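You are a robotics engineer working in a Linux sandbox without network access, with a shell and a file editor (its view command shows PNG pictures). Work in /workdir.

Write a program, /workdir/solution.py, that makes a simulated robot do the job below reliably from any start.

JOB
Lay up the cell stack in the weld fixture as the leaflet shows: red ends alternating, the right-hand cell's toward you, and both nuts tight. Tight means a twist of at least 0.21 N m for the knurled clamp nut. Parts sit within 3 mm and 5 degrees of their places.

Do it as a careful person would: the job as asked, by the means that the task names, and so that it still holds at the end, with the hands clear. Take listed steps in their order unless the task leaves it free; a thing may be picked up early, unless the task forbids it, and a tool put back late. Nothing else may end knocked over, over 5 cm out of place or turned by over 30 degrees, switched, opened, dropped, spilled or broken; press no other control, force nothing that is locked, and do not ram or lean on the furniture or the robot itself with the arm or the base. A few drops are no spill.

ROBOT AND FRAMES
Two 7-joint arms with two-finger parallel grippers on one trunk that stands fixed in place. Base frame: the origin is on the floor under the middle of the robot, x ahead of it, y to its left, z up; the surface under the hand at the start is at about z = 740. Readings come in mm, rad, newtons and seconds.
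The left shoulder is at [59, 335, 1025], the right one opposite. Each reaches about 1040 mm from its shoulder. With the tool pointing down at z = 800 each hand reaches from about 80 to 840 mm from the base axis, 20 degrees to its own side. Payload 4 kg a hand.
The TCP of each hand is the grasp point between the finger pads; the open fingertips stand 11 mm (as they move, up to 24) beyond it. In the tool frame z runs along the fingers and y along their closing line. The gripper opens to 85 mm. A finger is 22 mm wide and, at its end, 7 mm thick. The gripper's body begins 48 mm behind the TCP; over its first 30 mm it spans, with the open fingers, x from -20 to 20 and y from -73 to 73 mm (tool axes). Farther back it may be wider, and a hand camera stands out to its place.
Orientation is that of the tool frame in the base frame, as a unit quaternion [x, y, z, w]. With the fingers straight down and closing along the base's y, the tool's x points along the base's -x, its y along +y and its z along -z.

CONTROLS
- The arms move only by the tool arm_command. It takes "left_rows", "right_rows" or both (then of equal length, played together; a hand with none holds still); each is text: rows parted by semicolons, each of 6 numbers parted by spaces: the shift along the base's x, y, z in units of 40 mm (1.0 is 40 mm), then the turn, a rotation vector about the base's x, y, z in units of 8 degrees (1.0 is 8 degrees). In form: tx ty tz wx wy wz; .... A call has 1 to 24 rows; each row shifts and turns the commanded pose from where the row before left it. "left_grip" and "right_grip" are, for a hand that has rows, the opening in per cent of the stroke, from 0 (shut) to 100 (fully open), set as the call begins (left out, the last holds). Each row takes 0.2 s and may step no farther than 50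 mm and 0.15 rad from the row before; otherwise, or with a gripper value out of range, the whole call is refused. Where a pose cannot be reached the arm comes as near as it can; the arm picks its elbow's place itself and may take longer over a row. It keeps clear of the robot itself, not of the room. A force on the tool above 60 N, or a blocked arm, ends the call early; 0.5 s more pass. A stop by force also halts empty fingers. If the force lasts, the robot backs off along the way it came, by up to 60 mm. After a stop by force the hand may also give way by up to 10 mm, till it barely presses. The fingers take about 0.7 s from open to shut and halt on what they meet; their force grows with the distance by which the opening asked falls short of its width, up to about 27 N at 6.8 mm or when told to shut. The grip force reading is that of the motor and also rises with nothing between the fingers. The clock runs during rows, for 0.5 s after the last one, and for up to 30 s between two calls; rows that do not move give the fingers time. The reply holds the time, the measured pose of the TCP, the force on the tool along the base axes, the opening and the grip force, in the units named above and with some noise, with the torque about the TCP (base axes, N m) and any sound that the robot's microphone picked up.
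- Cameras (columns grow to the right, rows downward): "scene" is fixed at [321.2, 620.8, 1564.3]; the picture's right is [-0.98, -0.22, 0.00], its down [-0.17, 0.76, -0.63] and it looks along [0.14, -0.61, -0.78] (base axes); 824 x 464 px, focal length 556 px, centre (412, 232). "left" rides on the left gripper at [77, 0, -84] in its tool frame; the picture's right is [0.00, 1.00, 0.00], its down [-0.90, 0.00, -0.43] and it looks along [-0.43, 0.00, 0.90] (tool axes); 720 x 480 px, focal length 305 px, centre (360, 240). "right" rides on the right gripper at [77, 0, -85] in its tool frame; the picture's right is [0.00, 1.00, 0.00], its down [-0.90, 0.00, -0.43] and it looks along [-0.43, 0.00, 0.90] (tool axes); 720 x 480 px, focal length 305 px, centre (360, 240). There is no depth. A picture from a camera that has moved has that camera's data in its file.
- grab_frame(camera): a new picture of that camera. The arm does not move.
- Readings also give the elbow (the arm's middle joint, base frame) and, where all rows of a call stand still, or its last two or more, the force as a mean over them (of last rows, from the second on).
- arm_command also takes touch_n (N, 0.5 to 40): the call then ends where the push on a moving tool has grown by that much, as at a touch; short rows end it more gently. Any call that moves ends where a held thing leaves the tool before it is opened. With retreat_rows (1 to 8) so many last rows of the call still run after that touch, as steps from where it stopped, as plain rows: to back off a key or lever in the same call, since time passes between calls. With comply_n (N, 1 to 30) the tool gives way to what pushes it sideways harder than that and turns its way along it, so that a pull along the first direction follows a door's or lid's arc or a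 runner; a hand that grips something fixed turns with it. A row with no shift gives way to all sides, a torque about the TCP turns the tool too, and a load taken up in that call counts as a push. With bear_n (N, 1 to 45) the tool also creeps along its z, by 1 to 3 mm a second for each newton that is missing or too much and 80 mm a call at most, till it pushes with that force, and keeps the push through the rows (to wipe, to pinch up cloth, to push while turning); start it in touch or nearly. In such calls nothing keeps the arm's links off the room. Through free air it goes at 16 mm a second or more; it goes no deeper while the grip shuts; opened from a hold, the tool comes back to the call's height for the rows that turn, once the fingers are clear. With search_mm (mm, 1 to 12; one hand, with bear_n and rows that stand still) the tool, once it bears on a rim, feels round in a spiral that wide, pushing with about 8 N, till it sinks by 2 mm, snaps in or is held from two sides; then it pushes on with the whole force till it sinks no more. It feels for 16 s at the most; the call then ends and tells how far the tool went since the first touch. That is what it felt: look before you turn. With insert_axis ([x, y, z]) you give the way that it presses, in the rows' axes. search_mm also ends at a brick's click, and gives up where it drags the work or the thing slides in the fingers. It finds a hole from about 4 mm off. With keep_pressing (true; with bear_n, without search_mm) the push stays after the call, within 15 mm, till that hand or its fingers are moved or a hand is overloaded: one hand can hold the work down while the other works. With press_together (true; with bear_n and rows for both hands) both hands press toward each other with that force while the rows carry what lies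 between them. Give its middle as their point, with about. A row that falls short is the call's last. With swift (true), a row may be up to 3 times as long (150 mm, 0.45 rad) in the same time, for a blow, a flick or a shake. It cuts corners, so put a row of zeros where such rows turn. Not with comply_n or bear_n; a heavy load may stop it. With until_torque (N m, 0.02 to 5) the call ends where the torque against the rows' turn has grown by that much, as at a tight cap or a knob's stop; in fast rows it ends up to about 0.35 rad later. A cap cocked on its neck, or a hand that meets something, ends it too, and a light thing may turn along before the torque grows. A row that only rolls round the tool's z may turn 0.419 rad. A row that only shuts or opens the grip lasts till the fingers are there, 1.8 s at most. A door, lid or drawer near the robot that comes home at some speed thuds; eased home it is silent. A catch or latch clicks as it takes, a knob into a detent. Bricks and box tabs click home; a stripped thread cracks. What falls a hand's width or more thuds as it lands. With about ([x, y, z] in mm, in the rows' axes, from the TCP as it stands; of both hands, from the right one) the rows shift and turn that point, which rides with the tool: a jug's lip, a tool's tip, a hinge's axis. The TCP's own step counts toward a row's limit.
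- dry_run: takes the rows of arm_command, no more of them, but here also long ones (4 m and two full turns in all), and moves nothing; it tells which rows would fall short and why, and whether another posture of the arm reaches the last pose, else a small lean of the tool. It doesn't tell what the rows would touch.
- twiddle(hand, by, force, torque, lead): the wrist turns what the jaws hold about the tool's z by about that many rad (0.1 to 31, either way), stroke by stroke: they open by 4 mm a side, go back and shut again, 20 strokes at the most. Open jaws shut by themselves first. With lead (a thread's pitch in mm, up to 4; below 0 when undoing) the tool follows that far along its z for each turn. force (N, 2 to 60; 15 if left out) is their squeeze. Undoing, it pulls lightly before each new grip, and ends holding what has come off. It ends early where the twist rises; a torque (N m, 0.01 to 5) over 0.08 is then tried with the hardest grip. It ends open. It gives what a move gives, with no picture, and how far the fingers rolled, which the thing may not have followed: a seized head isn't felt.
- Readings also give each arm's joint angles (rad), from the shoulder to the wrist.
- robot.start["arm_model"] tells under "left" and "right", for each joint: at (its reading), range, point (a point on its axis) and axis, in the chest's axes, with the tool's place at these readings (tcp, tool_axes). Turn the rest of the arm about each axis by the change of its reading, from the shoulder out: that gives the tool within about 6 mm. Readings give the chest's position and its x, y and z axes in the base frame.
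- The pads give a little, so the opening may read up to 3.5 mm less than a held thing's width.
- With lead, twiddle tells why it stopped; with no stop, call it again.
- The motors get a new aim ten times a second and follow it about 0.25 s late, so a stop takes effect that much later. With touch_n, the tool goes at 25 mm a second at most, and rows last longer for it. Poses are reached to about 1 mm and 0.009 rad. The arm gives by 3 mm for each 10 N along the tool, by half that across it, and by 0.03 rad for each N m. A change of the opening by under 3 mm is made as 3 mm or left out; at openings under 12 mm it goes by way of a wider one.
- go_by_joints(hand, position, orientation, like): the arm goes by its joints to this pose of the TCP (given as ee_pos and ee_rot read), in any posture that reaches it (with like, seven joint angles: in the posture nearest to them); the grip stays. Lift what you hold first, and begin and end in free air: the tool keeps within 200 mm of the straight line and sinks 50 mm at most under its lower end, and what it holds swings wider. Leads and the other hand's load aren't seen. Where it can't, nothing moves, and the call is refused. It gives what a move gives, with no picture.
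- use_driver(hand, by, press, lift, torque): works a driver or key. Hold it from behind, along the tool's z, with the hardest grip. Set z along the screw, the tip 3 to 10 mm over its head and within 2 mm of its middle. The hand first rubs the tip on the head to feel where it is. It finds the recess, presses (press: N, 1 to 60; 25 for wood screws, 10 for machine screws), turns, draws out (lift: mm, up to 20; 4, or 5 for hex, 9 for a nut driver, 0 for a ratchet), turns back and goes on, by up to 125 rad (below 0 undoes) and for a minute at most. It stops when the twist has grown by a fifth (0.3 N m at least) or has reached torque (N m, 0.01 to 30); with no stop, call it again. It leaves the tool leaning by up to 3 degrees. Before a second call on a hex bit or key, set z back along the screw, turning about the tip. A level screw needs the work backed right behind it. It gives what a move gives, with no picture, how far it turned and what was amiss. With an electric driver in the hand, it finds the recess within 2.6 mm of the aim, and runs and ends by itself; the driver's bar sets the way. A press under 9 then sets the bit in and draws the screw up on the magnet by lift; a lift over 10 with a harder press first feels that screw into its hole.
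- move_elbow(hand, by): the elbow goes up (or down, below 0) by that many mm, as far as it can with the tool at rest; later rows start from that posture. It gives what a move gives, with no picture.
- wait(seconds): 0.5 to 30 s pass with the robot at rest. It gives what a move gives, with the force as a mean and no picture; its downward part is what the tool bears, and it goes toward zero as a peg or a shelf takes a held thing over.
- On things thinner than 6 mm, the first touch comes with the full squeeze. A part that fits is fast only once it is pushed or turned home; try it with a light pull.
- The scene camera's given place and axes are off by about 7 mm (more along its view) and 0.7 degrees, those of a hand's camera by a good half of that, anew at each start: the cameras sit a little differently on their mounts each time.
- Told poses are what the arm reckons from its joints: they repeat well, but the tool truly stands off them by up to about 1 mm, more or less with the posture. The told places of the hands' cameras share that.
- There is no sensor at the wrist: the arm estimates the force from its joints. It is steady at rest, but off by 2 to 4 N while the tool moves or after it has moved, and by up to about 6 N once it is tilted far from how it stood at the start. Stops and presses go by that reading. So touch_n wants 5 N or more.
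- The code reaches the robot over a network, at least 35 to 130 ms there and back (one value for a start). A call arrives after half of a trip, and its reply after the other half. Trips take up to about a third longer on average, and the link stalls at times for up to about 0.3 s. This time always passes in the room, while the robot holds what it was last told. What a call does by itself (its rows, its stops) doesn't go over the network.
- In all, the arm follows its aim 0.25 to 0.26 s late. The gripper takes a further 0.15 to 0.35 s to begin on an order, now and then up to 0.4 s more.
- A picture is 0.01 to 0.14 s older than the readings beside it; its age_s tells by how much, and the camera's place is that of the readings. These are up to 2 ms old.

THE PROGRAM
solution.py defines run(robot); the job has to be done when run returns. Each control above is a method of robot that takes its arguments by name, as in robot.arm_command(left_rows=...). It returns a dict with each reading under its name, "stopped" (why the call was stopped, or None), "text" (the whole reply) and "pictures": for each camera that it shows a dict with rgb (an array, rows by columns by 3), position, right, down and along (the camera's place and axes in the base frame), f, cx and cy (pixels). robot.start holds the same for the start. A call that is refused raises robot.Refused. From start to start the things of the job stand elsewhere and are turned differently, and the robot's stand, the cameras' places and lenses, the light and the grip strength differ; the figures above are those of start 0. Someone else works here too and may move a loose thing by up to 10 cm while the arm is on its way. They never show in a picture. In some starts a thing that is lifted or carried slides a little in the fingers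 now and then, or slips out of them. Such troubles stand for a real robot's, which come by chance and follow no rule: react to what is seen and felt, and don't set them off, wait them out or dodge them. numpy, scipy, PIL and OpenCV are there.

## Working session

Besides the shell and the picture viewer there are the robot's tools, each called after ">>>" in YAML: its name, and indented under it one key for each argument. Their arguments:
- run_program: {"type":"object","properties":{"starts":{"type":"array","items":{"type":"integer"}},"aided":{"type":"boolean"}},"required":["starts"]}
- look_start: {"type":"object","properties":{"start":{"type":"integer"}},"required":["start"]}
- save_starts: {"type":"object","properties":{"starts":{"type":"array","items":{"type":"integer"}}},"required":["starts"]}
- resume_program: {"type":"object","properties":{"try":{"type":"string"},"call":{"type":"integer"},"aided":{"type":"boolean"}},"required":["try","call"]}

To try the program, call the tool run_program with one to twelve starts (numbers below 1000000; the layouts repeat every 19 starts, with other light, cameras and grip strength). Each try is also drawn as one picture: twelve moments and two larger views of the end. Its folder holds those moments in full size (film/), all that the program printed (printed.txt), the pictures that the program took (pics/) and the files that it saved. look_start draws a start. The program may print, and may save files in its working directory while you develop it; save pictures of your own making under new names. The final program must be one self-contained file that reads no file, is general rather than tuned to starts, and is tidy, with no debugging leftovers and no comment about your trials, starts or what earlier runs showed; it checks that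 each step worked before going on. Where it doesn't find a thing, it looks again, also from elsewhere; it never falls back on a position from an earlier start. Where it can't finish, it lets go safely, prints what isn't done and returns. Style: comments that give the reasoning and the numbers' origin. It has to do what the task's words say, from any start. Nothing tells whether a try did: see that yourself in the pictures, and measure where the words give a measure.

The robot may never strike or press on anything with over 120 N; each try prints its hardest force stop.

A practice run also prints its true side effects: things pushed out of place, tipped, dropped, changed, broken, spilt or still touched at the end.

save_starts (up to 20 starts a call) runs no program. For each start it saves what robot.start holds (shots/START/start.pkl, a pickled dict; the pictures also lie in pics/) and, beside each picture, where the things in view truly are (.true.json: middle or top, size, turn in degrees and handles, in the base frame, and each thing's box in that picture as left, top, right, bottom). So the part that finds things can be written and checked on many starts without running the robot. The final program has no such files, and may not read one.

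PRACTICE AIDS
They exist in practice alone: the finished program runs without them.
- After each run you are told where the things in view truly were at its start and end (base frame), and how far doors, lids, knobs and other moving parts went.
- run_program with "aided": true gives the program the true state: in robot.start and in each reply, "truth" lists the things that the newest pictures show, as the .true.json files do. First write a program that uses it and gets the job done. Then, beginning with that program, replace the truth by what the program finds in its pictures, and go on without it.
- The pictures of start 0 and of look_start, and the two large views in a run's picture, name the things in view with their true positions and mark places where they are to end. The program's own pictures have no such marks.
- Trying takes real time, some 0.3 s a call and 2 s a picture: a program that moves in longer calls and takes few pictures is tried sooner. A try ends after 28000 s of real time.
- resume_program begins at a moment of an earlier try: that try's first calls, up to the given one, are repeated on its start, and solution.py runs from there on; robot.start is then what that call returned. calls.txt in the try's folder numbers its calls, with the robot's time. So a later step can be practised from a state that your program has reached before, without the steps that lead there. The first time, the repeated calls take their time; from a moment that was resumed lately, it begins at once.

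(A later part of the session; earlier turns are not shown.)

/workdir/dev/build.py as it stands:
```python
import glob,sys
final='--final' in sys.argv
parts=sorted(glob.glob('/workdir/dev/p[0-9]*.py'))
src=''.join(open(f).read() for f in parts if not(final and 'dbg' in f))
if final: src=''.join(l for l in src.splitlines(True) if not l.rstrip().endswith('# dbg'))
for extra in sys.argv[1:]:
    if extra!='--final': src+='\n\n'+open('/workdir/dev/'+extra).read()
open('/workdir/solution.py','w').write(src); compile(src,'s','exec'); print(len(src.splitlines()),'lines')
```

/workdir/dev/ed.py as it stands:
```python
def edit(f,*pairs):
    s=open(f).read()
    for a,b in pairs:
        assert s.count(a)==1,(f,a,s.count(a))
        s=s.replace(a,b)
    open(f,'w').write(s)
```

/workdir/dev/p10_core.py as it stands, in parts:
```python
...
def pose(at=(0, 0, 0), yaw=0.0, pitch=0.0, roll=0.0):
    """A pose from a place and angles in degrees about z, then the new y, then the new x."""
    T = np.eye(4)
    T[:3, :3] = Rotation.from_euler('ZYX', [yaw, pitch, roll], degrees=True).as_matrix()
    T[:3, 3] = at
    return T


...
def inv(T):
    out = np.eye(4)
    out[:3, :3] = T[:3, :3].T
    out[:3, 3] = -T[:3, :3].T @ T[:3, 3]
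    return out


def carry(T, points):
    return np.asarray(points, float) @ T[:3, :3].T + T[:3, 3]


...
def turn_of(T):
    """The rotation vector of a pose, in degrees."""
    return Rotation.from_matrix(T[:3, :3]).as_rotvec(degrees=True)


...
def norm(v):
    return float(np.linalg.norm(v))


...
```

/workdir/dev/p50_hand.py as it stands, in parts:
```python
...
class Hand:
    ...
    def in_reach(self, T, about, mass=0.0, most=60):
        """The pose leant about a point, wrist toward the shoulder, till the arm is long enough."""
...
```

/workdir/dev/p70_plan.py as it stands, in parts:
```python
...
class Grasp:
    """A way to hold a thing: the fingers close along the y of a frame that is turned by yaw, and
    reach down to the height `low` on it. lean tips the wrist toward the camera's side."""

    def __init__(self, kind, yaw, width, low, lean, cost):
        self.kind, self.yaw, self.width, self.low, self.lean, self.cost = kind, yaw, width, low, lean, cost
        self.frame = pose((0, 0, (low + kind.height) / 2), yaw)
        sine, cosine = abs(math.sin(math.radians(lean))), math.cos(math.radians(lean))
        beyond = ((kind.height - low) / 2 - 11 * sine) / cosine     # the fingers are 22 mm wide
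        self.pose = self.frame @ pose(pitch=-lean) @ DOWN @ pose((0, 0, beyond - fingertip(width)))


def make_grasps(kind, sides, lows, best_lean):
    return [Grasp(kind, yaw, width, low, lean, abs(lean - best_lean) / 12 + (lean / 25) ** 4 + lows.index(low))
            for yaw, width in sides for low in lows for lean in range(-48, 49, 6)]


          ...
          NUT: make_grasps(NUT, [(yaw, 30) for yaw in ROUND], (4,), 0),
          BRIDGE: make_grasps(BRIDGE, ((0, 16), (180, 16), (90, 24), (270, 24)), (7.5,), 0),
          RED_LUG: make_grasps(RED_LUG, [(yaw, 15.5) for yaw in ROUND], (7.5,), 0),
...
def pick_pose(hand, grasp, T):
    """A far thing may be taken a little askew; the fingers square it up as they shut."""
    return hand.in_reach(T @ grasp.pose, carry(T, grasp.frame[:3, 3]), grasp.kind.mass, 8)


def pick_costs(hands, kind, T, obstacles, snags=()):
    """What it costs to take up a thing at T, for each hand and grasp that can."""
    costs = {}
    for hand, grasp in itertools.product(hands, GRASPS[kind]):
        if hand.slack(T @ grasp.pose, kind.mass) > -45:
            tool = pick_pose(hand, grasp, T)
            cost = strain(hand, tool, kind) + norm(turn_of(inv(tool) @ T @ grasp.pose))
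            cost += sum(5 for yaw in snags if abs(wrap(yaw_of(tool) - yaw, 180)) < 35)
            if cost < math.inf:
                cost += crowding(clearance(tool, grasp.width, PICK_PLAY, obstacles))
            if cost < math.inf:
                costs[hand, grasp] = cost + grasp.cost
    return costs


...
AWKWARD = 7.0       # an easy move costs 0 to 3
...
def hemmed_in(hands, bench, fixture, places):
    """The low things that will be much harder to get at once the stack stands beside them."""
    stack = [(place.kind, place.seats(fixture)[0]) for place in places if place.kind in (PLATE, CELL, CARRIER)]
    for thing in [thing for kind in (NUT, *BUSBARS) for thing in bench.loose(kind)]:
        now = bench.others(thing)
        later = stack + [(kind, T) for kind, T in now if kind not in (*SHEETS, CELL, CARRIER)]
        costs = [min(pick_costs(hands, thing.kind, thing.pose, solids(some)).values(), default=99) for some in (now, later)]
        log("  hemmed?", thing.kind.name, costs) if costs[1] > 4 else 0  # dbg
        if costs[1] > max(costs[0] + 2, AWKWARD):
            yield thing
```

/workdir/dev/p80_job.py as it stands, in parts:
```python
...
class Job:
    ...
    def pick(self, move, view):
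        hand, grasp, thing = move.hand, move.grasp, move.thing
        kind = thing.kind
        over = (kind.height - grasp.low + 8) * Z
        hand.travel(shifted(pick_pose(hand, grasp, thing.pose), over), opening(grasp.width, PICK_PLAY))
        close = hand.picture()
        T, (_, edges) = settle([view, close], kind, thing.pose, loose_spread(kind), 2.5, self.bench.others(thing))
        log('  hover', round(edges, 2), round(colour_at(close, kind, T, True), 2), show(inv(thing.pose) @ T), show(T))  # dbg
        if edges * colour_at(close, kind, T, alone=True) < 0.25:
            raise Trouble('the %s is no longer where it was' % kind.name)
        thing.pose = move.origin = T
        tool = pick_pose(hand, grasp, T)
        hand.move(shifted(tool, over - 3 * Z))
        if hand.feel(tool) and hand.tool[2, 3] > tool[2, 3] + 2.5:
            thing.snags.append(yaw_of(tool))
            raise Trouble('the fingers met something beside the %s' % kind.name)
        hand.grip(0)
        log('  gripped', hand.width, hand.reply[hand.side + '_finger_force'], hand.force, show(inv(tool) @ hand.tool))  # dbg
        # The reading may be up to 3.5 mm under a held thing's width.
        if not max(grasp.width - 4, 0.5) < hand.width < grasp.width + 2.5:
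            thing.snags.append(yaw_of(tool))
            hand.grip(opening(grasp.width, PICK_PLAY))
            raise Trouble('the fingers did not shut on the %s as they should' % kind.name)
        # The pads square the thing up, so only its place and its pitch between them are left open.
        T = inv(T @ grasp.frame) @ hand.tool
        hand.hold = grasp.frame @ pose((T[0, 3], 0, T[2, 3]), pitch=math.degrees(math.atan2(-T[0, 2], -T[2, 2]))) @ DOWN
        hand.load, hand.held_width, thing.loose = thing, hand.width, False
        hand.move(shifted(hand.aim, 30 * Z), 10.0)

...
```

```bash
cd /workdir/dev; python3 - <<'E'
from ed import edit
edit('p70_plan.py',
('''reach down to the height `low` on it. lean tips the wrist toward the camera's side."""

    def __init__(self, kind, yaw, width, low, lean, cost):
        self.kind, self.yaw, self.width, self.low, self.lean, self.cost = kind, yaw, width, low, lean, cost
''','''reach down to the height `low` on it. lean tips the wrist toward the camera's side. With a
    twist, they come at it turned by so much, and turn it their way as they shut."""

    def __init__(self, kind, yaw, width, low, lean, twist, cost):
        self.kind, self.yaw, self.width, self.low, self.lean, self.cost = kind, yaw, width, low, lean, cost
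        self.twist = pose(yaw=twist)
'''),
('''def make_grasps(kind, sides, lows, best_lean):
    return [Grasp(kind, yaw, width, low, lean, abs(lean - best_lean) / 12 + (lean / 25) ** 4 + lows.index(low))
            for yaw, width in sides for low in lows for lean in range(-48, 49, 6)]
''','''def make_grasps(kind, sides, lows, best_lean, twists=(0,)):
    return [Grasp(kind, yaw, width, low, lean, twist,
                  abs(lean - best_lean) / 12 + (lean / 25) ** 4 + lows.index(low) + abs(twist) / 8)
            for yaw, width in sides for low in lows for lean in range(-48, 49, 6) for twist in twists]
'''),
("(270, 24)), (7.5,), 0),","(270, 24)), (7.5,), 0, (0, -22, 22)),"),
("return hand.in_reach(T @ grasp.pose, carry(T,","return hand.in_reach(T @ grasp.twist @ grasp.pose, carry(T,"),
("norm(turn_of(inv(tool) @ T @ grasp.pose))","norm(turn_of(inv(tool) @ T @ grasp.twist @ grasp.pose))"),
("if costs[1] > max(costs[0] + 2, AWKWARD):","if costs[1] > costs[0] + 2.5:"))
edit('p80_job.py',("T = inv(T @ grasp.frame) @ hand.tool","T = inv(T @ grasp.twist @ grasp.frame) @ hand.tool"))
E
python3 t20.py 2 8 13 3 | grep -E "start|hemmed|NONE|early|STAGE|bridge"; python3 build.py
```

```text
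start 2 [647. -64. 740.]
[0 0s]   hemmed? bridge busbar [np.float64(5.638962558771729), 99]
    early bridge busbar STAGE right 7.1 90 12 7.5 (139.00 -32.00 0.00 | 0.00 0.00 -125.00) (-200.00 0.00 0.00 | 0.00 0.00 0.00)
    cell 1 from the right STAGE left 1.0 0 6 77 (35.00 240.00 6.00 | 0.00 0.00 0.00) (-220.00 -120.00 0.00 | 0.00 0.00 90.00)
    cell 4 from the right STAGE left 4.2 0 0 77 (20.00 138.00 0.00 | 0.00 0.00 0.00) (-200.00 -120.00 0.00 | 0.00 0.00 90.00)
    left nut STAGE left 2.2 60 6 4 (-132.00 28.00 0.00 | 0.00 0.00 -50.00) (-180.00 -80.00 0.00 | 0.00 0.00 0.00)
    far left bridge direct right 2.6 0 12 7.5 (-200.00 0.00 0.00 | 0.00 0.00 0.00) (55.00 30.33 108.80 | 0.00 0.00 0.00)
    far right bridge direct right 2.1 180 6 7.5 (-181.00 105.00 0.00 | 0.00 0.00 175.00) (55.00 -30.33 108.80 | 0.00 0.00 180.00)
    near bridge direct right 1.6 0 0 7.5 (-123.00 160.00 0.00 | 0.00 0.00 -30.00) (-55.00 0.00 108.80 | 0.00 0.00 0.00)
start 8 [647. -64. 740.]
[0 0s]   hemmed? bridge busbar [np.float64(6.347386662925217), np.float64(6.416370611151223)]
    cell 1 from the right STAGE left 0.4 0 12 77 (35.00 182.00 6.00 | 0.00 0.00 0.00) (-220.00 0.00 0.00 | 0.00 0.00 90.00)
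    cell 4 from the right STAGE left 10.5 180 36 77 (230.00 317.00 0.00 | 0.00 0.00 178.00) (-220.00 40.00 0.00 | 0.00 0.00 -90.00)
    far left bridge direct right 2.7 180 12 7.5 (-161.00 185.00 0.00 | 0.00 0.00 129.00) (55.00 30.33 108.80 | 0.00 0.00 180.00)
    far right bridge direct right 2.8 180 -6 7.5 (-158.00 -17.00 0.00 | 0.00 0.00 66.00) (55.00 -30.33 108.80 | 0.00 0.00 0.00)
    near bridge direct left 8.3 180 -12 7.5 (121.00 121.00 0.00 | 0.00 0.00 -20.00) (-55.00 0.00 108.80 | 0.00 0.00 0.00)
start 13 [597. -64. 740.]
[0 0s]   hemmed? black pole lug [np.float64(1.9978099412652086), np.float64(5.843239344720413)]
    early black pole lug STAGE left 2.1 270 12 7.5 (138.00 86.00 0.00 | 0.00 0.00 108.00) (-200.00 0.00 0.00 | 0.00 0.00 90.00)
    far left bridge direct right 2.3 90 -6 7.5 (-214.00 -85.00 0.00 | 0.00 0.00 -116.00) (55.00 30.33 108.80 | 0.00 0.00 180.00)
    far right bridge direct right 3.0 90 -6 7.5 (-107.00 309.00 0.00 | 0.00 0.00 147.00) (55.00 -30.33 108.80 | 0.00 0.00 180.00)
    near bridge direct left 1.8 90 0 7.5 (-139.00 449.00 0.00 | 0.00 0.00 -58.00) (-55.00 0.00 108.80 | 0.00 0.00 0.00)
start 3 [ 597. -114.  740.]
    far left bridge direct right 1.6 0 0 7.5 (-192.00 243.00 0.00 | 0.00 0.00 13.00) (55.00 30.33 108.80 | 0.00 0.00 0.00)
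    far right bridge direct right 1.7 0 0 7.5 (-191.00 173.00 0.00 | 0.00 0.00 -101.00) (55.00 -30.33 108.80 | 0.00 0.00 0.00)
    near bridge direct left 2.0 270 0 7.5 (-109.00 330.00 0.00 | 0.00 0.00 110.00) (-55.00 0.00 108.80 | 0.00 0.00 180.00)
1634 lines
```

>>> run_program:
  starts: [1,2,3,4,5,7]

```text
start 1: the program ran to its end; ended at 1385 s after 771 calls; force stops 0; side effects: none; picture: runs/018_start1/film.png
truly, at the start (base frame, mm): prismatic cell middle [554.0, 355.0, 792.0], turned -24.0 degrees; prismatic cell middle [532.0, 234.0, 793.0], turned -90.0 degrees; prismatic cell middle [532.0, 176.0, 793.0], turned -90.0 degrees; prismatic cell middle [532.0, 118.0, 793.0], turned -90.0 degrees; pressure plate middle [542.0, -245.0, 788.0], turned -90.0 degrees; pressure plate middle [542.0, -405.0, 788.0], turned -90.0 degrees; insulating separator middle [542.0, -284.0, 786.0], turned -90.0 degrees; insulating separator middle [542.0, -326.0, 786.0], turned -90.0 degrees; insulating separator middle [542.0, -364.0, 786.0], turned -90.0 degrees; busbar carrier middle [354.0, -333.0, 753.0], turned -93.0 degrees; bridge busbar middle [373.0, 255.0, 750.0], turned 132.0 degrees; bridge busbar middle [349.0, 101.0, 750.0], turned 25.0 degrees; bridge busbar middle [362.0, 159.0, 750.0], turned 17.0 degrees; black pole lug middle [286.0, -4.0, 751.0], turned 89.0 degrees; red pole lug middle [283.0, 212.0, 751.0], turned 40.0 degrees; knurled clamp nut middle [316.0, -98.0, 748.0], turned 169.0 degrees
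truly, at the end (base frame, mm): prismatic cell middle [497.0, -19.0, 801.0], turned -90.0 degrees; prismatic cell middle [497.0, -49.0, 801.0], turned 90.0 degrees; prismatic cell middle [498.0, -111.0, 801.0], turned 90.0 degrees; prismatic cell middle [498.0, -80.0, 801.0], turned -90.0 degrees; pressure plate middle [497.0, -1.0, 796.0], turned -90.0 degrees; pressure plate middle [498.0, -129.0, 796.0], turned 90.0 degrees; busbar carrier middle [497.0, -64.0, 858.0], turned -90.0 degrees; bridge busbar middle [553.0, -34.0, 859.0], turned 90.0 degrees; bridge busbar middle [552.0, -94.0, 859.0], turned 90.0 degrees; bridge busbar middle [443.0, -64.0, 859.0], turned 90.0 degrees; black pole lug middle [443.0, -19.0, 860.0], turned 91.0 degrees; red pole lug middle [442.0, -110.0, 860.0], turned 90.0 degrees; knurled clamp nut middle [497.0, 31.0, 862.0], turned -22.0 degrees; knurled clamp nut middle [497.0, -161.0, 862.0], turned 148.0 degrees
09 0.21 -0.26)
[732 1339s]   held ['0.70', '0.67', '0.67', '0.62', '0.65', '0.60', '0.66', '0.22', '0.65', '0.26', '0.38'] (0.62 -0.05 -0.36 | 0.00 -1.94 -0.03)
[732 1339s]   in hand (0.08 -0.05 0.04 | 0.00 -0.09 -0.95) w 16.0
[734 1340s]   held ['0.76', '0.70', '0.71', '0.69', '0.69', '0.65', '0.70', '0.26', '0.68', '0.25', '0.63'] (0.54 -0.02 -0.41 | -0.02 -2.23 0.25)
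[734 1340s]   in hand (-0.01 -0.03 0.02 | -0.00 -0.07 -0.32) w 16.0
[734 1340s]   anchor 0.61 (-1.03 -0.18 -0.50 | 0.07 0.07 -0.24) miss (0.67 0.14 16.93 | -0.15 0.05 -0.42)
[736 1341s]   held ['0.77', '0.68', '0.69', '0.69', '0.67', '0.65', '0.68', '0.27', '0.65', '0.25', '0.64'] (0.44 -0.01 -0.30 | -0.03 -2.18 0.32)
[736 1341s]   in hand (-0.11 -0.02 0.10 | -0.01 -0.03 0.46) w 16.0
[736 1341s]   anchor 0.59 (-0.96 -0.35 -0.40 | 0.08 0.07 -0.22) miss (-0.42 0.03 13.15 | -0.16 0.11 0.55)
[737 1343s]   fed False short 0 (-0.10 0.56 0.55 | -0.08 0.10 0.15) [-1.  -1.5  3.7]
[744 1351s]   seated [0.69 0.71] 0.7 (-1.18 -0.09 0.60 | -0.12 0.34 0.61) [0.7 0.7]
[745 1351s] red lug direct right cost 1.5 grasp 180 0 7.5 (282.80 214.01 739.82 | -0.04 -0.09 132.71) -> (441.53 -109.33 848.80 | 0.00 0.00 179.94)
[747 1355s]   inspect True (-1.01 0.35 0.10 | 0.01 0.06 -2.70)
[750 1358s]   hover 0.69 0.82 (0.01 0.20 0.14 | -0.03 0.09 0.04) (283.05 212.91 740.05 | -0.05 0.06 130.05)
[753 1362s]   gripped 16.0 34.2 [-1.6  0.5 -0.3] (-0.27 0.68 -0.28 | -0.21 0.05 -0.40)
[758 1370s]   held ['0.73', '0.70', '0.70', '0.69', '0.68', '0.62', '0.68', '0.30', '0.67', '0.29', '0.59'] (0.04 0.00 -0.15 | 0.01 -1.87 -0.29)
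[758 1370s]   in hand (-0.06 0.00 -0.18 | 0.00 -0.17 -0.35) w 16.0
[760 1371s]   held ['0.75', '0.70', '0.70', '0.67', '0.68', '0.66', '0.68', '0.19', '0.67', '0.30', '0.38'] (0.34 -0.02 -0.36 | -0.00 -1.34 0.14)
[760 1371s]   in hand (0.06 -0.01 -0.12 | 0.00 -0.13 0.09) w 16.0
[760 1371s]   anchor 0.62 (-0.70 -0.28 -0.21 | 0.03 0.04 -0.26) miss (-0.50 0.40 16.73 | -0.35 0.06 0.39)
[762 1372s]   held ['0.75', '0.70', '0.70', '0.67', '0.68', '0.65', '0.69', '0.21', '0.68', '0.26', '0.65'] (0.26 -0.02 -0.23 | -0.01 -1.21 0.48)
[762 1372s]   in hand (-0.07 -0.01 0.03 | -0.00 -0.05 0.66) w 16.0
[762 1372s]   anchor 0.63 (-0.34 -0.53 -0.33 | 0.07 0.02 -0.16) miss (-0.15 0.09 13.54 | 0.07 0.26 0.95)
[763 1374s]   fed True short 0 (0.52 0.22 0.44 | 0.16 0.16 0.16) [-1.6  0.4  0. ]
[770 1381s]   seated [0.76 0.75] 0.76 (-0.20 -0.47 0.37 | -0.06 0.44 -0.41) [0.75 0.76]
Done.
[771 1385s] real time 1047 cpu 105

start 2: the program ran to its end; ended at 151 s after 69 calls; force stops 0; side effects: none; picture: runs/018_start2/film.png
truly, at the start (base frame, mm): prismatic cell middle [600.0, 392.0, 787.0], turned -77.0 degrees; prismatic cell middle [682.0, 234.0, 793.0], turned -90.0 degrees; prismatic cell middle [682.0, 176.0, 793.0], turned -90.0 degrees; prismatic cell middle [667.0, 74.0, 787.0], turned -90.0 degrees; pressure plate middle [692.0, -245.0, 788.0], turned -90.0 degrees; pressure plate middle [692.0, -405.0, 788.0], turned -90.0 degrees; insulating separator middle [692.0, -283.0, 786.0], turned -90.0 degrees; insulating separator middle [692.0, -326.0, 786.0], turned -90.0 degrees; insulating separator middle [692.0, -363.0, 786.0], turned -90.0 degrees; busbar carrier middle [495.0, -438.0, 753.0], turned -102.0 degrees; bridge busbar middle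 [524.0, 96.0, 750.0], turned -120.0 degrees; bridge busbar middle [466.0, 41.0, 750.0], turned 85.0 degrees; bridge busbar middle [786.0, -96.0, 750.0], turned 145.0 degrees; black pole lug middle [497.0, 201.0, 751.0], turned -24.0 degrees; red pole lug middle [455.0, 125.0, 751.0], turned -40.0 degrees; knurled clamp nut middle [515.0, -36.0, 748.0], turned -140.0 degrees
truly, at the end (base frame, mm): prismatic cell middle [600.0, 392.0, 787.0], turned -77.0 degrees; prismatic cell middle [682.0, 234.0, 793.0], turned -90.0 degrees; prismatic cell middle [682.0, 176.0, 793.0], turned -90.0 degrees; prismatic cell middle [667.0, 74.0, 787.0], turned -90.0 degrees; pressure plate middle [692.0, -245.0, 788.0], turned -90.0 degrees; pressure plate middle [692.0, -405.0, 788.0], turned -90.0 degrees; insulating separator middle [692.0, -283.0, 786.0], turned -90.0 degrees; insulating separator middle [692.0, -326.0, 786.0], turned -90.0 degrees; insulating separator middle [692.0, -363.0, 786.0], turned -90.0 degrees; busbar carrier middle [495.0, -438.0, 753.0], turned -102.0 degrees; bridge busbar middle [524.0, 96.0, 750.0], turned -120.0 degrees; bridge busbar middle [466.0, 41.0, 750.0], turned 85.0 degrees; bridge busbar middle [786.0, -96.0, 750.0], turned 145.0 degrees; black pole lug middle [497.0, 201.0, 751.0], turned -24.0 degrees; red pole lug middle [455.0, 125.0, 751.0], turned -40.0 degrees; knurled clamp nut middle [515.0, -36.0, 748.0], turned -140.0 degrees
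6 63s]   new bridge busbar (466.55 39.39 739.62 | 0.22 -0.01 -5.06)
[36 63s]   new bridge busbar (786.85 -98.35 739.62 | -0.00 -0.08 55.14)
[36 63s]   new bridge busbar (524.91 93.50 739.88 | -0.08 0.01 150.04)
[36 63s]   new clamp nut (464.22 -133.64 740.14 | -0.04 -0.02 0.00)
[36 63s]   new clamp nut (515.42 -37.42 739.96 | 0.04 0.01 0.00)
[36 63s]   new red pole lug (455.08 123.19 740.62 | -0.07 0.01 -129.18)
[36 63s]   new black pole lug (497.08 199.03 740.16 | 0.07 -0.00 66.68)
[36 63s]   hemmed? bridge busbar [np.float64(5.580517967525186), 99]
[38 97s] middle separator STAGE bridge busbar right cost 6.8 grasp 270 12 7.5 (786.85 -98.35 739.62 | -0.00 -0.08 55.14) -> (447.74 -66.47 740.00 | 0.00 0.00 0.00)
[40 102s]   inspect True (0.19 0.00 -0.34 | -0.02 -0.00 -0.03)
[43 107s]   hover 0.64 1.0 (0.17 -0.02 -0.20 | -0.08 0.00 0.20) (787.07 -98.06 739.08 | -0.10 -0.08 55.31)
[46 111s]   gripped 28.5 43.2 [-0.4  1.   0.5] (-0.58 0.14 -0.50 | -0.14 0.36 -0.21)
Trouble: the fingers did not shut on the bridge busbar as they should
[47 112s] TROUBLE the fingers did not shut on the bridge busbar as they should
[47 112s]   hemmed? bridge busbar [np.float64(5.538276888501829), 99]
[48 112s] middle separator STAGE bridge busbar right cost 11.7 grasp 270 12 7.5 (787.07 -98.06 739.08 | -0.10 -0.08 55.31) -> (447.74 -66.47 740.00 | 0.00 0.00 0.00)
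[51 122s]   inspect True (-0.04 0.36 0.12 | -0.01 -0.01 -0.12)
[54 126s]   hover 0.67 1.0 (-0.03 0.16 0.51 | -0.02 -0.00 0.03) (786.59 -97.82 739.72 | -0.14 -0.09 55.21)
[57 130s]   gripped 28.1 42.9 [0.  0.3 1. ] (-0.63 0.07 0.20 | 0.06 0.03 0.03)
Trouble: the fingers did not shut on the bridge busbar as they should
[58 131s] TROUBLE the fingers did not shut on the bridge busbar as they should
[58 131s]   hemmed? bridge busbar [np.float64(5.685550490484083), 99]
[59 131s] middle separator STAGE bridge busbar right cost 16.9 grasp 270 12 7.5 (786.59 -97.82 739.72 | -0.14 -0.09 55.21) -> (447.74 -66.47 740.00 | 0.00 0.00 0.00)
[62 142s]   inspect True (0.05 -0.31 -0.46 | -0.02 -0.01 -0.00)
[65 145s]   hover 0.67 1.0 (0.05 0.07 0.17 | -0.05 0.00 -0.01) (786.85 -97.88 739.43 | -0.20 -0.10 55.21)
[68 150s]   gripped 28.1 42.8 [ 0.2 -0.2  1.3] (0.31 0.43 -0.31 | -0.06 -0.01 0.26)
Trouble: the fingers did not shut on the bridge busbar as they should
[69 151s] TROUBLE the fingers did not shut on the bridge busbar as they should
Not done: the fingers did not shut on the bridge busbar as they should
[69 151s] real time 244 cpu 71

start 3: the program ran to its end; ended at 1276 s after 582 calls; force stops 0; side effects: none; picture: runs/018_start3/film.png
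truly, at the start (base frame, mm): prismatic cell middle [653.0, 319.0, 791.0], turned 174.0 degrees; prismatic cell middle [632.0, 184.0, 793.0], turned -90.0 degrees; prismatic cell middle [632.0, 126.0, 793.0], turned -90.0 degrees; prismatic cell middle [632.0, 68.0, 793.0], turned -90.0 degrees; pressure plate middle [642.0, -295.0, 788.0], turned -90.0 degrees; pressure plate middle [642.0, -455.0, 788.0], turned -90.0 degrees; insulating separator middle [642.0, -334.0, 786.0], turned -90.0 degrees; insulating separator middle [642.0, -376.0, 786.0], turned -90.0 degrees; insulating separator middle [642.0, -414.0, 786.0], turned -90.0 degrees; busbar carrier middle [466.0, -401.0, 753.0], turned -89.0 degrees; bridge busbar middle [488.0, 216.0, 750.0], turned 20.0 degrees; bridge busbar middle [406.0, 59.0, 750.0], turned 169.0 degrees; bridge busbar middle [405.0, 129.0, 750.0], turned -77.0 degrees; black pole lug middle [510.0, 81.0, 751.0], turned 120.0 degrees; red pole lug middle [707.0, 10.0, 751.0], turned -170.0 degrees; knurled clamp nut middle [434.0, -60.0, 748.0], turned -125.0 degrees
truly, at the end (base frame, mm): prismatic cell middle [596.0, -99.0, 801.0], turned 90.0 degrees; prismatic cell middle [596.0, -130.0, 801.0], turned -90.0 degrees; prismatic cell middle [597.0, -69.0, 801.0], turned -90.0 degrees; prismatic cell middle [596.0, -160.0, 801.0], turned 90.0 degrees; pressure plate middle [597.0, -51.0, 796.0], turned 90.0 degrees; pressure plate middle [597.0, -178.0, 796.0], turned 90.0 degrees; insulating separator middle [598.0, -84.0, 794.0], turned 90.0 degrees; insulating separator middle [597.0, -115.0, 794.0], turned 90.0 degrees; insulating separator middle [598.0, -145.0, 794.0], turned 90.0 degrees; busbar carrier middle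 [597.0, -115.0, 858.0], turned -90.0 degrees; bridge busbar middle [542.0, -116.0, 859.0], turned 90.0 degrees; bridge busbar middle [653.0, -144.0, 859.0], turned 90.0 degrees; bridge busbar middle [653.0, -84.0, 859.0], turned -90.0 degrees; black pole lug middle [543.0, -70.0, 860.0], turned 92.0 degrees; red pole lug middle [542.0, -160.0, 860.0], turned -89.0 degrees; knurled clamp nut middle [597.0, -19.0, 862.0], turned -129.0 degrees
0.13', '0.59'] (-0.04 -0.02 0.01 | -0.00 0.57 -0.05)
[543 1224s]   in hand (-0.00 -0.01 0.01 | 0.00 0.04 -0.21) w 16.0
[543 1224s]   anchor 0.6 (0.95 0.07 -0.27 | -0.04 -0.01 -0.22) miss (-0.02 0.11 13.24 | -0.21 -0.05 0.05)
[544 1227s]   fed False short 0 (0.07 -0.13 0.64 | -0.13 -0.04 -0.09) [-2.5 -0.5  8.4]
[551 1234s]   seated [0.61 0.63] 0.58 (1.35 -0.16 0.33 | -0.09 -0.21 -0.00) [0.62 0.62]
[552 1234s] red lug direct right cost 5.4 grasp 90 -6 7.5 (705.60 10.22 740.15 | -0.11 -0.10 99.83) -> (541.09 -160.26 848.80 | 0.00 0.00 -179.79)
[554 1241s]   inspect True (0.00 0.19 0.32 | 0.01 -0.00 -0.02)
[557 1245s]   hover 0.69 0.96 (-0.11 -0.02 -0.67 | 0.01 0.02 0.09) (705.45 10.08 739.81 | -0.09 -0.09 99.89)
[560 1250s]   gripped 16.0 24.3 [-0.5 -0.1  3.4] (-0.54 -0.44 0.25 | -0.03 -0.10 0.01)
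[565 1258s]   held ['0.77', '0.70', '0.70', '0.69', '0.68', '0.65', '0.68', '0.68', '0.67', '0.63', '0.61'] (-0.53 -0.04 0.74 | 0.01 -1.61 -0.06)
[565 1258s]   in hand (-0.21 -0.03 0.04 | 0.01 -0.09 -0.47) w 16.0
[567 1259s]   held ['0.78', '0.72', '0.72', '0.69', '0.70', '0.67', '0.69', '0.69', '0.68', '0.67', '0.63'] (-0.30 -0.03 0.66 | -0.00 -1.65 0.07)
[567 1259s]   in hand (-0.05 -0.02 0.08 | 0.00 -0.10 -0.37) w 16.0
[567 1259s]   anchor 0.69 (0.23 -0.19 0.37 | 0.04 -0.04 -0.24) miss (0.20 -1.08 16.95 | 0.29 0.10 -0.40)
[569 1260s]   held ['0.73', '0.68', '0.66', '0.62', '0.65', '0.48', '0.64', '0.62', '0.64', '0.54', '0.62'] (-1.23 -0.02 1.71 | 0.00 1.15 1.35)
[569 1260s]   in hand (-0.13 -0.01 0.16 | -0.01 -0.03 0.50) w 16.0
[569 1260s]   anchor 0.67 (0.08 -0.53 0.32 | 0.04 -0.07 -0.25) miss (-0.35 0.42 13.42 | -0.15 -0.03 0.57)
[571 1262s]   held ['0.74', '0.69', '0.65', '0.66', '0.64', '0.53', '0.64', '0.63', '0.63', '0.55', '0.62'] (-1.23 -0.01 1.75 | -0.00 1.09 0.40)
[571 1262s]   in hand (-0.12 0.01 0.16 | -0.00 -0.01 -0.79) w 16.0
[571 1262s]   anchor 0.68 (0.10 -0.41 0.21 | 0.05 -0.06 -0.26) miss (-0.60 0.13 9.87 | -0.17 0.03 -0.69)
[573 1263s]   held ['0.75', '0.68', '0.68', '0.66', '0.65', '0.53', '0.65', '0.64', '0.65', '0.58', '0.61'] (-0.76 -0.02 1.16 | -0.00 0.29 -0.68)
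[573 1263s]   in hand (-0.07 -0.01 0.13 | -0.00 -0.04 0.23) w 16.0
[573 1263s]   anchor 0.67 (0.13 -0.74 0.51 | 0.05 -0.06 -0.21) miss (0.52 -0.01 8.90 | -0.14 0.03 -0.01)
[574 1265s]   fed False short 0 (0.12 -0.52 0.30 | -0.13 0.02 -0.09) [-1.6 -0.6  8.6]
[581 1273s]   seated [0.76 0.74] 0.73 (0.36 -0.80 0.91 | 0.54 0.03 0.56) [0.74 0.75]
Done.
[582 1276s] real time 948 cpu 101

start 4: the program ran to its end; ended at 601 s after 439 calls; force stops 0; side effects: none; picture: runs/018_start4/film.png
truly, at the start (base frame, mm): prismatic cell middle [648.0, 380.0, 787.0], turned -139.0 degrees; prismatic cell middle [682.0, 184.0, 793.0], turned -90.0 degrees; prismatic cell middle [682.0, 126.0, 793.0], turned -90.0 degrees; prismatic cell middle [682.0, 68.0, 793.0], turned -90.0 degrees; pressure plate middle [692.0, -295.0, 788.0], turned -90.0 degrees; pressure plate middle [692.0, -455.0, 788.0], turned -90.0 degrees; insulating separator middle [692.0, -333.0, 786.0], turned -90.0 degrees; insulating separator middle [692.0, -376.0, 786.0], turned -90.0 degrees; insulating separator middle [692.0, -413.0, 786.0], turned -90.0 degrees; busbar carrier middle [502.0, -409.0, 753.0], turned -85.0 degrees; bridge busbar middle [547.0, 159.0, 750.0], turned -145.0 degrees; bridge busbar middle [524.0, 54.0, 750.0], turned -173.0 degrees; bridge busbar middle [455.0, 164.0, 750.0], turned 122.0 degrees; black pole lug middle [504.0, -24.0, 751.0], turned 51.0 degrees; red pole lug middle [441.0, -48.0, 751.0], turned -123.0 degrees; knurled clamp nut middle [472.0, -123.0, 748.0], turned 51.0 degrees
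truly, at the end (base frame, mm): prismatic cell middle [648.0, 380.0, 787.0], turned -139.0 degrees; prismatic cell middle [682.0, 184.0, 793.0], turned -90.0 degrees; prismatic cell middle [682.0, 126.0, 793.0], turned -90.0 degrees; prismatic cell middle [682.0, 68.0, 793.0], turned -90.0 degrees; pressure plate middle [646.0, -51.0, 796.0], turned -90.0 degrees; pressure plate middle [696.0, -454.0, 788.0], turned -90.0 degrees; insulating separator middle [647.0, -85.0, 794.0], turned -90.0 degrees; insulating separator middle [648.0, -115.0, 794.0], turned 90.0 degrees; insulating separator middle [648.0, -145.0, 794.0], turned 90.0 degrees; busbar carrier middle [502.0, -409.0, 753.0], turned -85.0 degrees; bridge busbar middle [547.0, 159.0, 750.0], turned -145.0 degrees; bridge busbar middle [524.0, 54.0, 750.0], turned -173.0 degrees; bridge busbar middle [455.0, 164.0, 750.0], turned 122.0 degrees; black pole lug middle [504.0, -24.0, 751.0], turned 51.0 degrees; red pole lug middle [441.0, -48.0, 751.0], turned -123.0 degrees; knurled clamp nut middle [472.0, -123.0, 748.0], turned 51.0 degrees
1 -0.05 | 0.01 0.05 0.01) miss (-0.16 0.17 50.77 | -0.17 0.14 -0.34)
[390 541s]   fed True short 0 (0.41 -0.67 18.96 | -0.00 0.05 0.09) [ 0.3  0.8 -2.4]
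[390 541s]   CAUGHT
[396 548s]   held ['0.66', '0.61', '0.45', '0.12', '0.41', '0.06', '0.51', '0.36', '0.12', '0.28', '0.07'] (-0.22 0.01 -0.22 | -0.00 -0.33 0.00)
[396 548s]   in hand (-0.08 0.01 -0.01 | 0.00 -0.14 -0.00) w 8.0
[398 550s]   anchor 0.61 (-0.28 0.23 0.02 | 0.03 0.03 -0.01) miss (0.37 -0.23 60.03 | 0.05 -0.11 0.23)
[400 551s]   anchor 0.6 (-0.22 -0.13 -0.02 | 0.02 0.05 0.01) miss (0.33 -0.33 56.30 | 0.08 -0.11 0.20)
[402 552s]   anchor 0.59 (-0.15 0.05 -0.24 | 0.01 0.02 -0.02) miss (-1.19 -1.15 53.01 | -0.10 0.35 -0.29)
[404 553s]   anchor 0.6 (-0.24 0.04 0.00 | 0.03 0.02 -0.00) miss (0.59 -0.59 51.44 | 0.07 -0.17 -0.29)
[405 556s]   fed True short 0 (1.01 0.43 18.64 | 0.09 -0.23 0.10) [ 1.3  1.2 -2.5]
[405 556s]   CAUGHT
[411 563s]   held ['0.68', '0.61', '0.45', '0.12', '0.42', '0.06', '0.51', '0.37', '0.12', '0.28', '0.11'] (-0.03 0.01 -0.24 | -0.00 -0.25 -0.00)
[411 563s]   in hand (0.06 0.01 -0.01 | 0.00 -0.12 -0.00) w 8.0
[413 565s]   anchor 0.61 (-0.17 0.33 -0.04 | 0.03 0.01 0.00) miss (1.01 -0.21 59.74 | 0.04 -0.14 -0.25)
[415 566s]   anchor 0.59 (-0.34 0.13 0.10 | 0.02 0.02 -0.01) miss (0.89 -0.17 56.57 | 0.03 -0.10 -0.25)
[416 570s]   fed True short 0 (0.36 0.43 18.88 | -0.13 0.23 0.11) [ 0.2  0.8 -2.7]
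[416 570s]   CAUGHT
[422 576s]   held ['0.69', '0.38', '0.45', '0.10', '0.41', '0.05', '0.27', '0.36', '0.12', '0.27', '0.06'] (-0.00 0.00 -0.00 | 0.00 -7.14 -0.00)
[422 576s]   in hand (-0.04 0.00 -0.01 | -0.00 -0.06 -0.00) w 8.0
[424 578s]   anchor 0.59 (-0.32 0.10 -0.14 | 0.02 0.01 -0.02) miss (-0.67 -0.12 59.91 | 0.01 -0.03 -0.23)
[426 579s]   anchor 0.59 (0.02 0.08 -0.21 | 0.02 -0.01 -0.00) miss (-1.39 0.67 55.97 | 0.01 -0.01 -0.24)
[428 580s]   anchor 0.58 (-0.03 0.11 -0.09 | 0.01 -0.01 -0.01) miss (-0.67 -0.23 53.39 | 0.02 -0.05 0.26)
[429 584s]   fed True short 0 (0.48 0.61 18.69 | 0.11 0.09 0.22) [ 0.9 -1.  -2.4]
[429 584s]   CAUGHT
Trouble: the right plate did not go in
[431 586s] TROUBLE the right plate did not go in
[435 593s]   held ['0.56', '0.52', '0.45', '0.11', '0.42', '0.03', '0.30', '0.37', '0.12', '0.28', '0.03'] (0.51 0.01 -0.22 | -0.00 -0.38 -0.01)
[435 593s]   in hand (0.43 0.01 -0.01 | -0.00 -0.25 -0.00) w 8.0
[437 597s]   set down (1.35 -0.77 21.06 | -0.23 -0.39 -0.05) [ 0.9  0.5 -3.3]
Not done: the right plate did not go in
[439 601s] real time 598 cpu 69

start 5: the program ran to its end; ended at 1226 s after 559 calls; force stops 0; side effects: none; picture: runs/018_start5/film.png
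truly, at the start (base frame, mm): prismatic cell middle [582.0, 192.0, 793.0], turned -90.0 degrees; prismatic cell middle [582.0, 134.0, 793.0], turned -90.0 degrees; prismatic cell middle [582.0, 76.0, 793.0], turned -90.0 degrees; prismatic cell middle [582.0, 18.0, 793.0], turned -90.0 degrees; pressure plate middle [592.0, -345.0, 788.0], turned -90.0 degrees; pressure plate middle [592.0, -505.0, 788.0], turned -90.0 degrees; insulating separator middle [592.0, -384.0, 786.0], turned -90.0 degrees; insulating separator middle [592.0, -426.0, 786.0], turned -90.0 degrees; insulating separator middle [592.0, -464.0, 786.0], turned -90.0 degrees; busbar carrier middle [392.0, -420.0, 753.0], turned -90.0 degrees; bridge busbar middle [443.0, 142.0, 750.0], turned -132.0 degrees; bridge busbar middle [362.0, -94.0, 750.0], turned -87.0 degrees; bridge busbar middle [437.0, -6.0, 750.0], turned -115.0 degrees; black pole lug middle [371.0, 43.0, 751.0], turned 101.0 degrees; red pole lug middle [708.0, -113.0, 751.0], turned -172.0 degrees; knurled clamp nut middle [358.0, -31.0, 748.0], turned -91.0 degrees
truly, at the end (base frame, mm): prismatic cell middle [547.0, -119.0, 801.0], turned -91.0 degrees; prismatic cell middle [546.0, -180.0, 801.0], turned -90.0 degrees; prismatic cell middle [547.0, -150.0, 801.0], turned 90.0 degrees; prismatic cell middle [548.0, -211.0, 801.0], turned 90.0 degrees; pressure plate middle [546.0, -101.0, 796.0], turned 90.0 degrees; pressure plate middle [547.0, -229.0, 796.0], turned 90.0 degrees; insulating separator middle [547.0, -135.0, 794.0], turned 90.0 degrees; insulating separator middle [547.0, -165.0, 794.0], turned 90.0 degrees; insulating separator middle [547.0, -196.0, 794.0], turned 90.0 degrees; busbar carrier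 middle [547.0, -164.0, 858.0], turned -90.0 degrees; bridge busbar middle [492.0, -164.0, 859.0], turned -90.0 degrees; bridge busbar middle [603.0, -134.0, 859.0], turned -90.0 degrees; bridge busbar middle [602.0, -194.0, 859.0], turned -90.0 degrees; black pole lug middle [492.0, -118.0, 860.0], turned 90.0 degrees; red pole lug middle [492.0, -210.0, 860.0], turned -92.0 degrees; knurled clamp nut middle [547.0, -261.0, 862.0], turned 118.0 degrees
0.11 -0.06 0.11)
[519 1175s]   held ['0.73', '0.68', '0.68', '0.66', '0.67', '0.45', '0.67', '0.18', '0.65', '0.21', '0.59'] (0.34 0.02 -0.03 | 0.00 -3.00 -0.05)
[519 1175s]   in hand (-0.09 0.01 0.09 | -0.00 -0.07 0.39) w 15.9
[521 1176s]   held ['0.77', '0.68', '0.68', '0.69', '0.66', '0.67', '0.67', '0.20', '0.64', '0.18', '0.64'] (-0.45 0.02 0.56 | -0.04 0.04 -0.72)
[521 1176s]   in hand (-0.10 0.02 0.11 | 0.00 -0.06 -0.63) w 15.9
[521 1176s]   anchor 0.57 (-0.16 -0.28 -0.18 | 0.05 -0.22 -0.22) miss (0.07 0.34 16.87 | 0.09 0.30 -0.76)
[523 1178s]   held ['0.75', '0.67', '0.65', '0.67', '0.64', '0.65', '0.65', '0.26', '0.61', '0.20', '0.36'] (-0.30 -0.01 0.52 | 0.00 -0.94 -0.30)
[523 1178s]   in hand (-0.07 -0.00 0.09 | -0.00 -0.06 0.09) w 15.9
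[523 1178s]   anchor 0.56 (0.01 -0.38 -0.16 | 0.07 -0.21 -0.13) miss (-0.01 -0.06 13.72 | -0.28 0.03 0.06)
[524 1180s]   fed True short 0 (-0.17 -0.13 0.13 | -0.19 0.22 0.15) [-1.2 -1.3  2.3]
[531 1187s]   seated [0.6  0.62] 0.61 (-0.22 -0.78 -0.51 | 0.13 -0.09 -0.00) [0.61 0.61]
[532 1187s] red lug direct right cost 2.3 grasp 120 0 7.5 (706.70 -112.97 739.64 | -0.02 0.06 98.25) -> (490.45 -209.58 848.80 | 0.00 0.00 179.94)
[535 1194s]   inspect True (-0.05 0.35 0.15 | 0.05 0.00 -0.36)
[538 1198s]   hover 0.7 0.96 (-0.07 -0.00 -0.29 | 0.10 0.01 0.04) (706.37 -113.13 739.49 | 0.13 0.08 97.92)
[541 1202s]   gripped 15.9 34.3 [-0.3  0.3  3. ] (0.38 -0.06 -0.03 | 0.07 0.30 -0.25)
[546 1211s]   held ['0.73', '0.70', '0.70', '0.70', '0.67', '0.68', '0.67', '0.67', '0.66', '0.28', '0.64'] (-2.15 0.02 2.12 | 0.00 1.08 -0.52)
[546 1211s]   in hand (-0.20 -0.01 -0.08 | -0.02 -0.12 2.01) w 15.6
[548 1212s]   held ['0.78', '0.71', '0.69', '0.67', '0.68', '0.65', '0.69', '0.29', '0.68', '0.29', '0.60'] (-0.33 0.00 0.56 | -0.03 -1.27 0.84)
[548 1212s]   in hand (-0.05 0.01 0.05 | -0.02 -0.10 0.90) w 15.6
[548 1212s]   anchor 0.55 (0.51 -0.31 0.01 | 0.06 -0.22 -0.24) miss (-0.77 0.45 17.90 | 0.42 0.50 1.56)
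[550 1214s]   held ['0.75', '0.70', '0.70', '0.68', '0.67', '0.65', '0.68', '0.68', '0.67', '0.28', '0.60'] (-0.17 0.02 0.43 | 0.01 -1.52 -0.76)
[550 1214s]   in hand (-0.07 0.04 0.10 | 0.01 -0.08 -1.03) w 15.6
[550 1214s]   anchor 0.55 (-0.03 -0.40 0.15 | 0.07 -0.21 -0.23) miss (0.34 0.04 12.68 | -0.21 0.22 -1.15)
[551 1216s]   fed False short 0 (-0.55 -0.16 -0.32 | -0.17 0.31 -0.09) [-1.3 -0.8  5.9]
[558 1223s]   seated [0.67 0.7 ] 0.63 (0.17 -0.64 0.12 | 0.22 -0.36 0.00) [0.68 0.68]
Done.
[559 1226s] real time 877 cpu 85

start 7: the program ran to its end; ended at 1411 s after 633 calls; force stops 0; side effects: none; picture: runs/018_start7/film.png
truly, at the start (base frame, mm): prismatic cell middle [780.0, 345.0, 787.0], turned 3.0 degrees; prismatic cell middle [682.0, 234.0, 793.0], turned -90.0 degrees; prismatic cell middle [682.0, 176.0, 793.0], turned -90.0 degrees; prismatic cell middle [682.0, 118.0, 793.0], turned -90.0 degrees; pressure plate middle [692.0, -245.0, 788.0], turned -90.0 degrees; pressure plate middle [692.0, -405.0, 788.0], turned -90.0 degrees; insulating separator middle [692.0, -283.0, 786.0], turned -90.0 degrees; insulating separator middle [692.0, -326.0, 786.0], turned -90.0 degrees; insulating separator middle [692.0, -363.0, 786.0], turned -90.0 degrees; busbar carrier middle [498.0, -336.0, 753.0], turned -87.0 degrees; bridge busbar middle [680.0, 390.0, 750.0], turned -103.0 degrees; bridge busbar middle [447.0, 222.0, 750.0], turned -158.0 degrees; bridge busbar middle [420.0, 48.0, 750.0], turned -71.0 degrees; black pole lug middle [498.0, 296.0, 751.0], turned -75.0 degrees; red pole lug middle [501.0, 121.0, 751.0], turned 79.0 degrees; knurled clamp nut middle [521.0, -4.0, 748.0], turned 167.0 degrees
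truly, at the end (base frame, mm): prismatic cell middle [646.0, -19.0, 801.0], turned -90.0 degrees; prismatic cell middle [647.0, -49.0, 801.0], turned 90.0 degrees; prismatic cell middle [646.0, -79.0, 801.0], turned -90.0 degrees; prismatic cell middle [647.0, -110.0, 801.0], turned 90.0 degrees; pressure plate middle [647.0, -1.0, 796.0], turned -90.0 degrees; pressure plate middle [646.0, -129.0, 796.0], turned -90.0 degrees; insulating separator middle [648.0, -34.0, 794.0], turned -90.0 degrees; insulating separator middle [647.0, -65.0, 794.0], turned 90.0 degrees; insulating separator middle [647.0, -95.0, 794.0], turned 90.0 degrees; busbar carrier middle [647.0, -64.0, 858.0], turned -91.0 degrees; bridge busbar middle [592.0, -64.0, 859.0], turned -91.0 degrees; bridge busbar middle [701.0, -95.0, 859.0], turned 89.0 degrees; bridge busbar middle [703.0, -33.0, 859.0], turned -91.0 degrees; black pole lug middle [593.0, -18.0, 860.0], turned -90.0 degrees; red pole lug middle [593.0, -108.0, 860.0], turned 89.0 degrees; knurled clamp nut middle [647.0, -161.0, 862.0], turned 81.0 degrees
, '0.63'] (-0.11 0.01 0.23 | -0.00 -0.45 -0.13)
[593 1354s]   in hand (-0.02 0.01 0.06 | 0.00 -0.04 -0.11) w 16.0
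[593 1354s]   anchor 0.59 (-0.29 -1.02 -0.54 | 0.06 -0.05 -0.37) miss (0.52 1.65 18.14 | -0.09 0.10 0.42)
[595 1355s]   held ['0.73', '0.65', '0.63', '0.64', '0.60', '0.31', '0.62', '0.22', '0.61', '0.22', '0.47'] (-0.04 -0.01 0.05 | -0.01 -0.23 0.26)
[595 1355s]   in hand (-0.02 -0.02 -0.01 | -0.01 -0.02 0.23) w 16.0
[595 1355s]   anchor 0.56 (-0.80 -1.18 0.36 | 0.04 -0.01 -0.35) miss (0.73 -0.24 12.20 | -0.02 0.13 0.11)
[597 1356s]   held ['0.74', '0.66', '0.63', '0.65', '0.61', '0.31', '0.63', '0.25', '0.63', '0.23', '0.49'] (0.09 -0.00 -0.11 | -0.00 -0.12 -0.01)
[597 1356s]   in hand (0.01 0.00 -0.02 | -0.00 -0.01 -0.02) w 16.0
[597 1356s]   anchor 0.57 (-0.95 -1.00 0.26 | 0.06 -0.02 -0.39) miss (-0.09 -0.40 10.46 | -0.05 0.13 0.11)
[598 1358s]   fed False short 0 (-0.53 0.35 0.56 | 0.07 -0.17 0.04) [-0.4  1.2  6.9]
[605 1366s]   seated [0.59 0.6 ] 0.58 (-1.81 -0.92 0.28 | -0.13 0.01 0.26) [0.57 0.59]
[607 1372s] red lug direct right cost 1.6 grasp 180 0 7.5 (500.79 122.40 739.72 | -0.19 -0.08 168.67) -> (592.38 -108.91 848.80 | 0.00 0.00 -179.95)
[609 1377s]   inspect True (-0.05 0.69 0.18 | 0.01 0.04 1.05)
[612 1382s]   hover 0.65 0.81 (0.21 -0.15 1.16 | 0.04 0.08 -0.31) (500.52 121.90 741.05 | -0.14 0.05 169.41)
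[615 1386s]   gripped 16.0 24.9 [ 0.8 -0.5  2.1] (-0.45 -0.40 -0.31 | -0.09 0.07 -0.03)
[620 1394s]   held ['0.69', '0.68', '0.68', '0.62', '0.67', '0.60', '0.67', '0.11', '0.65', '0.07', '0.56'] (0.78 0.03 -0.51 | -0.01 -2.29 0.06)
[620 1394s]   in hand (0.07 0.03 0.06 | -0.00 -0.08 0.04) w 16.0
[622 1396s]   held ['0.73', '0.69', '0.68', '0.64', '0.66', '0.62', '0.68', '0.29', '0.67', '0.21', '0.59'] (1.03 -0.01 -1.09 | -0.00 -1.76 0.03)
[622 1396s]   in hand (-0.01 -0.00 -0.04 | -0.00 -0.03 0.20) w 16.0
[622 1396s]   anchor 0.63 (0.49 -1.26 -0.21 | 0.06 -0.04 -0.47) miss (0.14 0.69 16.87 | -0.03 -0.01 0.71)
[624 1397s]   held ['0.77', '0.69', '0.66', '0.68', '0.66', '0.62', '0.66', '0.18', '0.65', '0.16', '0.63'] (-0.04 0.00 0.08 | -0.00 -0.35 0.16)
[624 1397s]   in hand (0.00 -0.00 0.01 | -0.00 -0.03 0.11) w 16.0
[624 1397s]   anchor 0.61 (0.24 -0.93 0.08 | 0.10 -0.06 -0.39) miss (-0.35 0.35 13.31 | -0.07 0.06 0.21)
[625 1399s]   fed False short 0 (-0.07 -0.58 0.71 | -0.09 0.61 -0.23) [-0.8 -0.1  8.1]
[632 1407s]   seated [0.74 0.69] 0.71 (-0.16 -1.85 0.19 | 0.17 0.35 -0.00) [0.71 0.71]
Done.
[633 1411s] real time 988 cpu 99
```

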